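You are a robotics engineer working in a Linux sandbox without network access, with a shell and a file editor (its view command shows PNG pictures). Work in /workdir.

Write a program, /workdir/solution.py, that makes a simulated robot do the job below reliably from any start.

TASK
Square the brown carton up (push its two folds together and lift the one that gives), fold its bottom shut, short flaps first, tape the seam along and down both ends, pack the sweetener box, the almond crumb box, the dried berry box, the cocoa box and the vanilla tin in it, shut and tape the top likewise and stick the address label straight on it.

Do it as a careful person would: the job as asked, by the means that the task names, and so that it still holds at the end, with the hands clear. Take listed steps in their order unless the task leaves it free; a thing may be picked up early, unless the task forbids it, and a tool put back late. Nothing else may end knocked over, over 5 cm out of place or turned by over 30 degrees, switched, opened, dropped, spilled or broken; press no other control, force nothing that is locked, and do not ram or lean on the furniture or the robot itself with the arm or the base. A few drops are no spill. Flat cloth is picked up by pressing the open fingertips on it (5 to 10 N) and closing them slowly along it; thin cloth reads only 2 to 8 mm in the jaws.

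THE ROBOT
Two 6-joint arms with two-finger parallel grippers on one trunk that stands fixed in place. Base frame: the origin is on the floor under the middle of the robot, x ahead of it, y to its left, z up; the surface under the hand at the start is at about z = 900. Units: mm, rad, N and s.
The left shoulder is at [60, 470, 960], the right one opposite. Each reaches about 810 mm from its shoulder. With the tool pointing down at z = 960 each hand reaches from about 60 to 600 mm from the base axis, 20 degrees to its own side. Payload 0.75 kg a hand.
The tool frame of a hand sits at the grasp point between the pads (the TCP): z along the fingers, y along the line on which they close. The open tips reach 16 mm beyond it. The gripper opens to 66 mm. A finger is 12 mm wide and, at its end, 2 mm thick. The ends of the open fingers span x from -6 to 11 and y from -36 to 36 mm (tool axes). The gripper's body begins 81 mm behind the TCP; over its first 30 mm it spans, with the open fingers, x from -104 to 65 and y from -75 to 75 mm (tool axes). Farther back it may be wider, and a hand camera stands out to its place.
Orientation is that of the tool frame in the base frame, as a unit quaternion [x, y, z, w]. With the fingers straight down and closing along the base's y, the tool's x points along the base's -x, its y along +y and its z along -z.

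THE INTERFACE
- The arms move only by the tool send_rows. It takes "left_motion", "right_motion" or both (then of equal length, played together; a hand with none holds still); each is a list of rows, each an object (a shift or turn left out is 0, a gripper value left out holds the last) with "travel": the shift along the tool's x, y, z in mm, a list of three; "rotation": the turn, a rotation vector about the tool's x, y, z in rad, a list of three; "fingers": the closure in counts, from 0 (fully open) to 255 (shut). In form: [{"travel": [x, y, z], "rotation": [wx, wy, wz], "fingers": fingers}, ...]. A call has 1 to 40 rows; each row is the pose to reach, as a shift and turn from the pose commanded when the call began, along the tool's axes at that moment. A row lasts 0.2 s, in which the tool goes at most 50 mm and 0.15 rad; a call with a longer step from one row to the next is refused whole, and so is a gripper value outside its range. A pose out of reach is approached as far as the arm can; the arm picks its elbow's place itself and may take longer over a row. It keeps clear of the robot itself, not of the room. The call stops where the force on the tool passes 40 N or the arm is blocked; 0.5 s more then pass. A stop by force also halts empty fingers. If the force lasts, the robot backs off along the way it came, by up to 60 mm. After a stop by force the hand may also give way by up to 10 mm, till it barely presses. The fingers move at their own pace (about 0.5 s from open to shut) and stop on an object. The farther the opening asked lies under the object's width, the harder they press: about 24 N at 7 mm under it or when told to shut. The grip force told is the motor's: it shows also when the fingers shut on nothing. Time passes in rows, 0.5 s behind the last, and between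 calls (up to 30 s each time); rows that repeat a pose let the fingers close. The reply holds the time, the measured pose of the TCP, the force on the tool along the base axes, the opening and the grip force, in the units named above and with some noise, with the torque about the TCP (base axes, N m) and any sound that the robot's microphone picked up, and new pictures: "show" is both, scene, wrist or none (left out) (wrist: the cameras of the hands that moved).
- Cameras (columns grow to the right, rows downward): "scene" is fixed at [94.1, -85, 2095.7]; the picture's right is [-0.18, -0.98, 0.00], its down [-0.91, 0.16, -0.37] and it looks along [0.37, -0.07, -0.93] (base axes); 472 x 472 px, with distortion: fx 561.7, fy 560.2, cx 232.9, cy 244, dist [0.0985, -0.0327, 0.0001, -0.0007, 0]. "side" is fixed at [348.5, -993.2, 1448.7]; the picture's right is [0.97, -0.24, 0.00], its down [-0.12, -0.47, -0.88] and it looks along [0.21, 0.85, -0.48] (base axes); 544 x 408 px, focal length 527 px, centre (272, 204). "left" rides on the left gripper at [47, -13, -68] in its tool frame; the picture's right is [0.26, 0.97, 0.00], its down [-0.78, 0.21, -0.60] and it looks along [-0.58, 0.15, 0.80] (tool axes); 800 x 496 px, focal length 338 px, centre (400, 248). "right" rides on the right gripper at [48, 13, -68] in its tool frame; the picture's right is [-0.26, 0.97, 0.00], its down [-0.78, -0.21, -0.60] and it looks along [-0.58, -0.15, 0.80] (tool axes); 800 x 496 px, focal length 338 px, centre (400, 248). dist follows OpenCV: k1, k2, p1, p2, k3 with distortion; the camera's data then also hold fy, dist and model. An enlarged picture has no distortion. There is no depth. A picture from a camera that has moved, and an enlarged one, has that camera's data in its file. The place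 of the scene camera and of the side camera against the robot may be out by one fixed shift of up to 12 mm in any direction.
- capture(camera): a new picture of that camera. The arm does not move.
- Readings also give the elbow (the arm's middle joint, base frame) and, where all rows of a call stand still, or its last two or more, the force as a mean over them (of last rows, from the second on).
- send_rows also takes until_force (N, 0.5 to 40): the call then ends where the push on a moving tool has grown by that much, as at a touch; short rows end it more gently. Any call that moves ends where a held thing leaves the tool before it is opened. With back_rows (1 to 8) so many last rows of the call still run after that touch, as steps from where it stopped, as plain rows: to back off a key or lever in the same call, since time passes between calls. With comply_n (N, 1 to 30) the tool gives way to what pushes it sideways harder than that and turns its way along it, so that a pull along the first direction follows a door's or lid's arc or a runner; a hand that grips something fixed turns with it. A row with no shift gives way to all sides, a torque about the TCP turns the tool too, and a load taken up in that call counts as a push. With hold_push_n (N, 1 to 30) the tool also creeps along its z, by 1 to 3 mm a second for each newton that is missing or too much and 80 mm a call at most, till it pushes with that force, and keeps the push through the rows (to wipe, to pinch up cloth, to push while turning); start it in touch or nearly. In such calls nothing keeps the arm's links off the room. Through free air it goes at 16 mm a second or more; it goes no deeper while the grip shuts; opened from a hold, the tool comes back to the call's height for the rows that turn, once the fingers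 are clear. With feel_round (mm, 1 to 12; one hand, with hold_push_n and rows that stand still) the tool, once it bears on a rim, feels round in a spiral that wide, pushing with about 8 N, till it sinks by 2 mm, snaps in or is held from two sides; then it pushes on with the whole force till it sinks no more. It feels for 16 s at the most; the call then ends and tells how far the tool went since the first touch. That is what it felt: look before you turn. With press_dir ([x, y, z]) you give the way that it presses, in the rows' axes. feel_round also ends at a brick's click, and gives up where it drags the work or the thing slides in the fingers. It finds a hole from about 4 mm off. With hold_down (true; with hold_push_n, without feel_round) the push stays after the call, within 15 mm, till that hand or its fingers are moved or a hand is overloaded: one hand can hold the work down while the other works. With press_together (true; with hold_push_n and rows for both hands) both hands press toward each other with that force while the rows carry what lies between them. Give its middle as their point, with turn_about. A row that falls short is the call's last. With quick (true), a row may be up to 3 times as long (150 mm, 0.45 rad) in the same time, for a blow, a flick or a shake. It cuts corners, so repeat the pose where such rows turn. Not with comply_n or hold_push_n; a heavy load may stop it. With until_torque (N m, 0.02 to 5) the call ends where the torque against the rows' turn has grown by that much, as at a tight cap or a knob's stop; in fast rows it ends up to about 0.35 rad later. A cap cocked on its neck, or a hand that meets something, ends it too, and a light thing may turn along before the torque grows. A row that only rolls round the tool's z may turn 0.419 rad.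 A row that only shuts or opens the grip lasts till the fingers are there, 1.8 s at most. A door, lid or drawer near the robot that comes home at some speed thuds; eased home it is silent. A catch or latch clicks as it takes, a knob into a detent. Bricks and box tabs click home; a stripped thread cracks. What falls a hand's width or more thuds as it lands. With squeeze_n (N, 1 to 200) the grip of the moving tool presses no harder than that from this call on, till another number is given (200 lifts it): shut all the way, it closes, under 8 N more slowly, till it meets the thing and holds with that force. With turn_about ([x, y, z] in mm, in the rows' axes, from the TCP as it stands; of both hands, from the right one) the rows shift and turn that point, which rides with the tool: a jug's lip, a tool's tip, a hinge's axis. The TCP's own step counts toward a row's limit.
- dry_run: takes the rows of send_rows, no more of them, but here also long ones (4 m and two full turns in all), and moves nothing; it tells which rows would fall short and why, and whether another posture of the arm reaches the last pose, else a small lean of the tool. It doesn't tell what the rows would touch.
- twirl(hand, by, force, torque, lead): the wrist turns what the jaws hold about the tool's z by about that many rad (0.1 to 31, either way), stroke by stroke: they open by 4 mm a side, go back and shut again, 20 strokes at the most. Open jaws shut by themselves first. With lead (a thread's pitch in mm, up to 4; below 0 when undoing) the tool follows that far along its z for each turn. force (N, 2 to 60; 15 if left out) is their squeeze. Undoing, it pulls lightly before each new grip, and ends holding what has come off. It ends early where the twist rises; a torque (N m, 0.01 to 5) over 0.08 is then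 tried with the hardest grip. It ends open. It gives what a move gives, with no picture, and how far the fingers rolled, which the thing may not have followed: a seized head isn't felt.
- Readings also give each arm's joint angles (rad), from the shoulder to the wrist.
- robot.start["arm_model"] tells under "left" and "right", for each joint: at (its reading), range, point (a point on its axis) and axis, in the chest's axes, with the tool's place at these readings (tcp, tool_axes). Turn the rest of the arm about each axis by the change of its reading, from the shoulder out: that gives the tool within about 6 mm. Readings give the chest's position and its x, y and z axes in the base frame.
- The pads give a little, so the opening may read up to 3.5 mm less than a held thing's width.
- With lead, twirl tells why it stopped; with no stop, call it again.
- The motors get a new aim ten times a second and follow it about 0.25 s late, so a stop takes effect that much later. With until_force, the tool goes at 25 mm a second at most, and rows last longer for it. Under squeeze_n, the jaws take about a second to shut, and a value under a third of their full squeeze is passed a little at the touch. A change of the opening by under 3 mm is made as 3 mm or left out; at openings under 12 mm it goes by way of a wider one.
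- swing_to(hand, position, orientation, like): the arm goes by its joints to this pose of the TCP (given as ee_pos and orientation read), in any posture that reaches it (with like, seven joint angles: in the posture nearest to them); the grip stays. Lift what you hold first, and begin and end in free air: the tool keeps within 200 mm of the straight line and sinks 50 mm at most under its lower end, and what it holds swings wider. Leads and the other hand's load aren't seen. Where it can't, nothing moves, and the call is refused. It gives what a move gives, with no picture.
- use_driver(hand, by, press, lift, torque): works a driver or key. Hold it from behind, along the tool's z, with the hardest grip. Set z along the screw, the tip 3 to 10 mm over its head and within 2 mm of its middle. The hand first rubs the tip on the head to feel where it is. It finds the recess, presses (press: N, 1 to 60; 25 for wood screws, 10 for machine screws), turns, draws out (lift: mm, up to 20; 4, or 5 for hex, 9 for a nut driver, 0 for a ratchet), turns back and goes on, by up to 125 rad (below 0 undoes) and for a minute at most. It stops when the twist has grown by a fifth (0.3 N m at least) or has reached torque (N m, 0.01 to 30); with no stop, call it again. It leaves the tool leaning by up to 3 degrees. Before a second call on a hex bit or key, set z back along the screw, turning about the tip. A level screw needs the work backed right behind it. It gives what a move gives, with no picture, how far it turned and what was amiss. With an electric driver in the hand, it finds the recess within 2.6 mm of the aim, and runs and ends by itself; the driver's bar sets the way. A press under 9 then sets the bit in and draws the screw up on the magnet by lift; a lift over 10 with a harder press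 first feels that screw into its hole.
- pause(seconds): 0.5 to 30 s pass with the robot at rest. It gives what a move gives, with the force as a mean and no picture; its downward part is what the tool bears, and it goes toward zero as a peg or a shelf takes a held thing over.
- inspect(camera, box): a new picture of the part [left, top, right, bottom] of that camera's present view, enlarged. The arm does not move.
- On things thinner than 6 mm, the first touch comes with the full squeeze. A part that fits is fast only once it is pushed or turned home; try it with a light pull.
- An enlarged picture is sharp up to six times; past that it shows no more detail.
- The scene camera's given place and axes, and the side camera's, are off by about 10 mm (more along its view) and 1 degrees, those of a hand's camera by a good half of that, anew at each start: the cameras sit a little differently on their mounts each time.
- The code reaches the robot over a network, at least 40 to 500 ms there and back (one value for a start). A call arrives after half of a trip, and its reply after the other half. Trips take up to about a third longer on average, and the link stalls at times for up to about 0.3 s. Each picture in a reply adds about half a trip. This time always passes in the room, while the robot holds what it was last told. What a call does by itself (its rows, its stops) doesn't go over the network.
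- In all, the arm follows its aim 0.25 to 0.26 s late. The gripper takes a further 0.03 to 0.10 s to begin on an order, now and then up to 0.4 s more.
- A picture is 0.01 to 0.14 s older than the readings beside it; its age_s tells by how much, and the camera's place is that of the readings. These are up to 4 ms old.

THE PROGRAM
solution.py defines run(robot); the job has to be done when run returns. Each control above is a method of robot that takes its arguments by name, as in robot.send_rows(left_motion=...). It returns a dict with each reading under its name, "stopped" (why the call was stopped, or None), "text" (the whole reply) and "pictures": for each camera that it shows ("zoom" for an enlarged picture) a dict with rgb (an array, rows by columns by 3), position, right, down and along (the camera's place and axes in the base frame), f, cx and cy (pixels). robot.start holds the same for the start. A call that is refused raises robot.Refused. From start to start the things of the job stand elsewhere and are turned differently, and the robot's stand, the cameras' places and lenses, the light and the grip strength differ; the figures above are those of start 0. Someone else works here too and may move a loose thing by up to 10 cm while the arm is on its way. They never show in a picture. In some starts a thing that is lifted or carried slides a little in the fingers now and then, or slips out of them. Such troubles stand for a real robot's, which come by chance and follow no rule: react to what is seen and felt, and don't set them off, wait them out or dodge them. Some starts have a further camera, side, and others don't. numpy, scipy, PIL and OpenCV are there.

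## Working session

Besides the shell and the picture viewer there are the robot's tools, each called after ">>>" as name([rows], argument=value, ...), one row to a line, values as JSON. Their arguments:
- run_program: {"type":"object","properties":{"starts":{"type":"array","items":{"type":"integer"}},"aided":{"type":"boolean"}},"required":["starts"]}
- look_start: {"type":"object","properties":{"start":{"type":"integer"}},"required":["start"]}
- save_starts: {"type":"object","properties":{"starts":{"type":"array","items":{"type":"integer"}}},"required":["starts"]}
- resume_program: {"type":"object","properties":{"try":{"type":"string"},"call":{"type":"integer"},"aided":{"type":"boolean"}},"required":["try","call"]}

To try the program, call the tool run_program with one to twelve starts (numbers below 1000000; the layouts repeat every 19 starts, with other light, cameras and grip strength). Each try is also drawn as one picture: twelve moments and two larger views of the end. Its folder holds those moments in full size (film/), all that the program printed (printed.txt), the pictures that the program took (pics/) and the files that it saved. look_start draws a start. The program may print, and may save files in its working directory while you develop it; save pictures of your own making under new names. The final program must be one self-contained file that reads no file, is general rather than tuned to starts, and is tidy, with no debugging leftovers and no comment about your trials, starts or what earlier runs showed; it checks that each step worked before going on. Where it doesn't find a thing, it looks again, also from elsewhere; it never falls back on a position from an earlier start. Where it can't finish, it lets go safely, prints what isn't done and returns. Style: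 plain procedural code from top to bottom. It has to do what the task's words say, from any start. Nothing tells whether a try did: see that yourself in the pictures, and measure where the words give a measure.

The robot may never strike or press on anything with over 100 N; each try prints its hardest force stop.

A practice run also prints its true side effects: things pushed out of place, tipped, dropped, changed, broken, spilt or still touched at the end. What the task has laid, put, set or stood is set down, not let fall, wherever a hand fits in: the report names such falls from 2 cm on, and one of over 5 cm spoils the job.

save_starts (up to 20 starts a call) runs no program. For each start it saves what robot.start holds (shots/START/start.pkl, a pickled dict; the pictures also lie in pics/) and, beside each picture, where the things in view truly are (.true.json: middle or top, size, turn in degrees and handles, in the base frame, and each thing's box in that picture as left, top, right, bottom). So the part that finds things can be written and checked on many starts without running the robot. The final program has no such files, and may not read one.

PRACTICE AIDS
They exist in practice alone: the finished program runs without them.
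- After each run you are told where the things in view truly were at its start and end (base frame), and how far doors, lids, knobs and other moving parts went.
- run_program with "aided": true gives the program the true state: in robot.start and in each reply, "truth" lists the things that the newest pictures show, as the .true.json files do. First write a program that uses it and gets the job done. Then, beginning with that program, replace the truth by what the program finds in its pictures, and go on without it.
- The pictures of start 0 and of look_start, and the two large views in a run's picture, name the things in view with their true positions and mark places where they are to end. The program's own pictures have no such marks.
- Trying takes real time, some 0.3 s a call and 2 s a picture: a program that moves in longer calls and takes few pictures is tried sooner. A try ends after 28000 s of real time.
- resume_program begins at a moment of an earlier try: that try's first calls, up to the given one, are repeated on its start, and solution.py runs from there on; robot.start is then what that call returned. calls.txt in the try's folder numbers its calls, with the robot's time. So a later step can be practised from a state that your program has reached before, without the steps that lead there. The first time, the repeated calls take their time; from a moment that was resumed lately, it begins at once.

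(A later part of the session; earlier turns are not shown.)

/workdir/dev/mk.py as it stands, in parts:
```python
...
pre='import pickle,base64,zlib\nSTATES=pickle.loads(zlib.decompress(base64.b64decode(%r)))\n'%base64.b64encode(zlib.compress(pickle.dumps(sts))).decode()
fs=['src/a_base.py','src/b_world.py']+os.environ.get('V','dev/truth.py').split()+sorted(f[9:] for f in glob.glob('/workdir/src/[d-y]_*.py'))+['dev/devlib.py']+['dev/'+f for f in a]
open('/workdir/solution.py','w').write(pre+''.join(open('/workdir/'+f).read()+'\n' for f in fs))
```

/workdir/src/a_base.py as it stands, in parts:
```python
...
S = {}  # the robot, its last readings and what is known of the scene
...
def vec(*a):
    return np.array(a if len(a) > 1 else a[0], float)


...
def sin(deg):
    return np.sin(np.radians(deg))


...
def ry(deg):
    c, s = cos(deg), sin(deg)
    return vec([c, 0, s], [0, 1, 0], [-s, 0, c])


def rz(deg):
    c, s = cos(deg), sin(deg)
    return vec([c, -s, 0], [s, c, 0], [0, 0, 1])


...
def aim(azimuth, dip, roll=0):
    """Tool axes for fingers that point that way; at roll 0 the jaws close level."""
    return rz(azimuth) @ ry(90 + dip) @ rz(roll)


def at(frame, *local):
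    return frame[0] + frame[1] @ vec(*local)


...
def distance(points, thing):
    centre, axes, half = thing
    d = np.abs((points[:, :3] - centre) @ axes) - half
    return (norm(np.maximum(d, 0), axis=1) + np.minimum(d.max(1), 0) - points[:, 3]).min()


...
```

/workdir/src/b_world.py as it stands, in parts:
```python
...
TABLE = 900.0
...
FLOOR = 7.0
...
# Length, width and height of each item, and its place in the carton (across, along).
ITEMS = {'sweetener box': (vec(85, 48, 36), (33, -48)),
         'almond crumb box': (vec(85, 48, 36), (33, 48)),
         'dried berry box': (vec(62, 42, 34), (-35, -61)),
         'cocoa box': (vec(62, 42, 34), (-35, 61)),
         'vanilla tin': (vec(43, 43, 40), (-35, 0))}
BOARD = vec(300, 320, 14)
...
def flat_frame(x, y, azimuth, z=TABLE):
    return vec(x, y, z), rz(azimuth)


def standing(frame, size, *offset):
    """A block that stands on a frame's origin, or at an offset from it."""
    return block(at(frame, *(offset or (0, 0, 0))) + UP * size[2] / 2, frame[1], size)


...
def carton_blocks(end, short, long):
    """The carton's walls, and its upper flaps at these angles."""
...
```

```bash
cd /workdir; cat > dev/opt_pack.py <<'E'
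import itertools,numpy as np
exec(open('src/a_base.py').read()); exec(open('src/b_world.py').read())
np.set_printoptions(precision=1,suppress=True,linewidth=200)
S['carton']=flat_frame(0,0,0)
def edges(x0,x1,y0,y1,z0,z1,s=3):
    o=[]
    for x in np.arange(x0,x1+1,s): o+=[(x,y,z,0) for y in(y0,y1) for z in(z0,z1)]
    for y in np.arange(y0,y1+1,s): o+=[(x,y,z,0) for x in(x0,x1) for z in(z0,z1)]
    for z in np.arange(z0,z1+1,s): o+=[(x,y,z,0) for x in(x0,x1) for y in(y0,y1)]
    return o
def dense(w):
    ex=[(x,s*(w/2+2+.36*b),-b,0) for s in(-1,1) for b in range(0,69,4) for x in(-(6+.34*b),0,6+.34*b)]
    ex+=[(x,s*(w/2+26.5),-b,0) for s in(-1,1) for b in range(72,94,4) for x in(-22,22)]
    return vec(ex+edges(-22,22,-75,75,-124,-94)+edges(-104,-55,-22,22,-156,-114)+[(55,15,-92,16),(35,15,-102,8)]+[(0,0,z,35) for z in(-151,-181,-216)])
def ev(name,n,l,dip,lean,off,bite,roll,others,detail=False,toward=None,splay=36):
    size=ITEMS[name][0]; s=toward or (np.sign(l) or 1)
    A=ry(-np.sign(n)*lean)@rz(90*s)
    I=(at(S['carton'],n,l,FLOOR+size[1]/2*sin(abs(lean))),A)
    p=at(I,off,0,size[2]-bite); R=A@aim(0,dip,roll)
    obs=carton_blocks('top',0,-splay); ob2=[standing(flat_frame(a,b,90,TABLE+FLOOR),ITEMS[o][0]) for o,a,b in others]
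    P=dense(size[1]+6); P[:,:3]=p+P[:,:3]@R.T
    C=vec([(*at(I,a*size[0]/2,b*size[1]/2,c*size[2]),0) for a in(-1,0,1) for b in(-1,1) for c in(0,1)])
    d=[min(distance(P+[0,0,z,0],o) for z in(0,20,50)) for o in obs+ob2]+[min(distance(C+[0,0,z,0],o) for o in obs[:8]+ob2 for z in(0,20))]
    return vec(d) if detail else min(d)
if __name__=='__main__':
    big=[('sweetener box',33,-48),('almond crumb box',33,48)]
    for nm,l,oth in (('sweetener box',-48,[]),('dried berry box',-61,big),('vanilla tin',0,big+[('dried berry box',-33,-61),('cocoa box',-33,61)])):
     for roll in(0,180):
      for dip in (60,66,72,80,90,100,110):
       for off in ((0,-14) if 'tin' not in nm else (0,)):
        best=max((ev(nm,n,l,dip,lean,off,11,roll,oth),n,lean) for n in((20,24,28,32,35) if not oth else(-27,-30,-33,-36,-39)) for lean in(0,4,8,12,16))
        if best[0]>0: print(nm[:5],roll,dip,off,'%.1f'%best[0],best[1:],ev(nm,best[1],l,dip,best[2],off,11,roll,oth,True))
E
time python3 dev/opt_pack.py
```

```text
sweet 0 60 0 3.7 (28, 12) [ 5.1  3.8  3.7  3.7 41.9 29.9 50.3 25.3 13. ]
sweet 0 60 -14 3.7 (28, 12) [ 5.1  3.8  3.7  3.7 27.9 17.  64.3 38.3 13. ]
sweet 0 66 0 3.6 (28, 12) [ 6.3  7.6  3.6  3.8 48.  47.8 50.  10.2 13. ]
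sweet 0 66 -14 3.6 (28, 12) [ 6.3  7.6  3.6  3.8 34.  33.8 64.  22.2 13. ]
sweet 0 72 0 1.0 (28, 8) [ 1.3  2.9 12.  11.7 55.7 54.8 48.9  1.  13. ]
sweet 0 72 -14 5.3 (24, 8) [ 5.3  6.1  9.   8.5 41.9 40.8 62.9  6.9 13. ]
sweet 0 100 -14 1.5 (24, 12) [14.1 14.2  8.2  2.9 91.8 83.3 29.   1.5 13. ]
sweet 180 72 0 4.4 (24, 8) [ 5.3  6.1  9.   8.5 21.1  4.4 35.8 15.6 13. ]
sweet 180 80 0 1.3 (35, 12) [ 3.1  3.3 12.1 11.8 40.9 22.  23.8  1.3 12.5]
sweet 180 80 -14 8.0 (20, 8) [11.  11.  13.1  8.1 33.5  8.  32.2 15.3 13. ]
dried 0 60 0 0.3 (-39, 16) [ 6.8  6.9  2.   2.1 54.9 38.6 37.3 11.3  0.3 21.1 11.5]
dried 0 60 -14 0.3 (-39, 16) [ 6.8  6.9  2.   2.1 40.9 27.7 51.3 24.2  0.3 12.9 11.5]
dried 0 66 0 0.3 (-36, 12) [11.3 11.4  0.9  0.3 60.8 60.1 37.   2.5  2.4 29.8 11.5]
dried 0 66 -14 1.7 (-39, 16) [ 6.8  6.9  3.7  5.1 46.8 46.3 51.   8.1  1.7 18.4 11.5]
dried 0 90 0 5.0 (-36, 12) [14.2 13.5  6.3  6.3 96.4 93.5 13.4  9.5  5.  51.5 11.5]
dried 180 66 0 1.7 (-39, 16) [ 6.8  6.9  3.7  5.1 18.   6.  37.  13.7  1.7 27.8 11.5]
dried 180 72 0 2.6 (-39, 16) [ 6.8  6.9  5.6  5.8 30.9 17.4 31.8  2.6  3.1 34.2 11.5]
dried 180 72 -14 3.1 (-39, 16) [ 6.8  6.9  5.6  5.8 17.7  3.4 38.8 16.6  3.1 23.8 11.5]
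dried 180 80 -14 2.3 (-30, 8) [15.4 15.   3.2  3.2 39.4 21.  26.6  2.3  2.3 32.6 11.5]
vanil 0 72 0 4.6 (-39, 16) [ 6.9  6.9  7.4  7.6 84.3 39.9 12.5  6.8  4.6  7.2 20.9 25.3  8.5]
vanil 0 80 0 5.8 (-36, 12) [14.7 13.9  6.   6.2 70.4 20.9 26.8 17.4  5.8  7.1 23.1 24.7  8.5]
vanil 180 100 0 5.8 (-36, 12) [14.7 13.9  6.   6.2 23.2 17.4 70.4 20.9  7.1  5.8 24.7 23.1  8.5]
vanil 180 110 0 4.3 (-39, 16) [ 6.9  6.9  6.8  7.1  5.3  4.4 88.6 45.   7.2  4.3 25.4 20.5  8.5]
real	0m8.972s
user	0m7.858s
sys	0m0.166s
```

```bash
cd /workdir; grep -n "def longflaps" -A22 dev/g1.py | cut -c1-220; cat runs/060_start15/log.txt | cut -c1-150 | tail -45
```

```text
39:def longflaps(H,l=84,r=56):
40-    P,K=kframe(); RL=K@tilt(-90,36,0); RR=K@tilt(80,42,0)
41-    def L(t,off=7): n,z=arc(72.5,H,t,r,off); return tip(P(-n,l,z),RL)
42-    def R(t,off=7): n,z=arc(72.5,H,t,r,off); return tip(P(n,l,z),RR)
43-    move(left=tip(P(-110,l+90,H+80),RL))
44-    move(right=tip(P(100,l-40,H+88),RR),fingers={'right':255})
45-    move(left=L(0,30),right=R(0,30),fingers={'left':255},v=20); settle('left','right')
46-    for ts in ([0,15,30],[45,60],[75,90]):
47-        move(left=[L(t,7-t/15) for t in ts],right=[R(t,7-t/15) for t in ts],v=7); rep('left'); rep('right'); cart()
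48-    move(left=by('left',0,0,-12),right=by('right',0,0,-8),keep=True); take(S['robot'].pause(seconds=8)); rep('left'); cart('held')
49-    zoom('side',P(0,0,H),200,'s0')
50-    move(left=[L(70),L(45),L(30,30)],right=[R(70),R(45),R(30,30)],v=12); cart('free')
    carton [ 395. -238.] psi 39.3 shear -2.0
    60  C[ 336 -283 1021] y-50 t90 Rw=88
    66 ready C[ 336 -283 1021] y-50 t90 Bw=92 Lw=88 Rw=88
    67 20 C[ 332 -281 1021] y-51 t90 Bw=93 Lb=14 Lw=87 Rb=15 Rw=87
    68 50 C[ 331 -282 1021] y-51 t90 Bw=93 Lb=35 Lw=87 Rb=44 Rw=87
    69 80 C[ 331 -282 1021] y-51 t90 Bb=-2 Bw=93 Lb=57 Lw=87 Rb=75 Rw=87
70 in l [ 368. -182. 1082.] lag [-2.4 -1.1 22.5] rot 2.5 F [-3  9  0] w 0.0
    71 130 C[ 332 -282 1021] y-51 t90 Bb=-2 Bw=93 Lb=77 Lw=87 Rb=126 Rw=87
  STOP 72 stopped in row 8 (right hand): the held thing left the tool; the commanded pose is now the measured one
73 squeezed r [ 475. -306. 1038.] lag [ 0.2 -0.2  0. ] rot 0.0 F [0 0 0] w 19.5
    73  C[ 337 -290 1021] y-51 t90 Bb=-2 Bw=91 Lb=74 Lw=89 Rb=155 Rw=89
    75 free C[ 338 -290 1021] y-51 t90 Bb=-2 Bw=91 Lb=73 Lw=89 Rb=94 Rw=89
    carton [ 399.5 -249. ] psi 38.7 shear -2.2
    85 130 C[ 340 -290 1025] y-52 t90 Bb=-2 Bw=93 Lb=117 Lw=87 Rb=94
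  STOP 86 stopped in row 8 (right hand): the held thing left the tool; the commanded pose is now the measured one
87 squeezed r [ 353. -155. 1041.] lag [-0.  -0.2  0.3] rot 0.2 F [-2 -2 -1] w 20.6
    87  C[ 341 -290 1022] y-51 t90 Bb=-2 Bw=92 Lb=148 Lw=88 Rb=93
    89 free C[ 337 -283 1021] y-50 t90 Bb=-2 Bw=92 Lb=89 Lw=88 Rb=93 Rw=88
    carton [ 395.5 -237.5] psi 40.0 shear -2.2
CKPT short 90 t 209.1
97 shut l [ 358. -151. 1061.] lag [-1.  -0.1 21.6] rot 2.1 F [ 2 -3  4] w 65.9
97  r [ 339. -190. 1078.] lag [1.  0.4 7.1] rot 1.1 F [0 0 4] w 0.0
    97  C[ 414 -273 1021] y-42 t90 Bb=-2 Bw=92 Lb=89 Lw=88 Rb=93
99 held l [ 357. -153. 1041.] lag [-0.5  0.1 18.9] rot 1.9 F [ 0 -2  2] w 65.9
99  r [ 354. -225. 1069.] lag [0.5 0.3 7.7] rot 1.5 F [3 4 2] w 0.0
    99  C[ 437 -289 1021] y-37 t90 Bb=-2 Bw=91 Lb=89 Lw=89 Rb=93
100 seam l [ 341. -173. 1036.] lag [-2.7 -1.  22.4] rot 2.3 F [-3 15 -3] w 65.9
    100  C[ 437 -289 1021] y-37 t90 Bb=-2 Bw=91 Lb=89 Lw=89 Rb=93
101 alone l [ 341. -173. 1037.] lag [-2.5 -1.2 22.9] rot 2.4 F [-3 14 -1] w 65.9
    101  C[ 437 -289 1021] y-37 t90 Bb=-2 Bw=91 Lb=89 Lw=89
CKPT long 102 t 244.5
```

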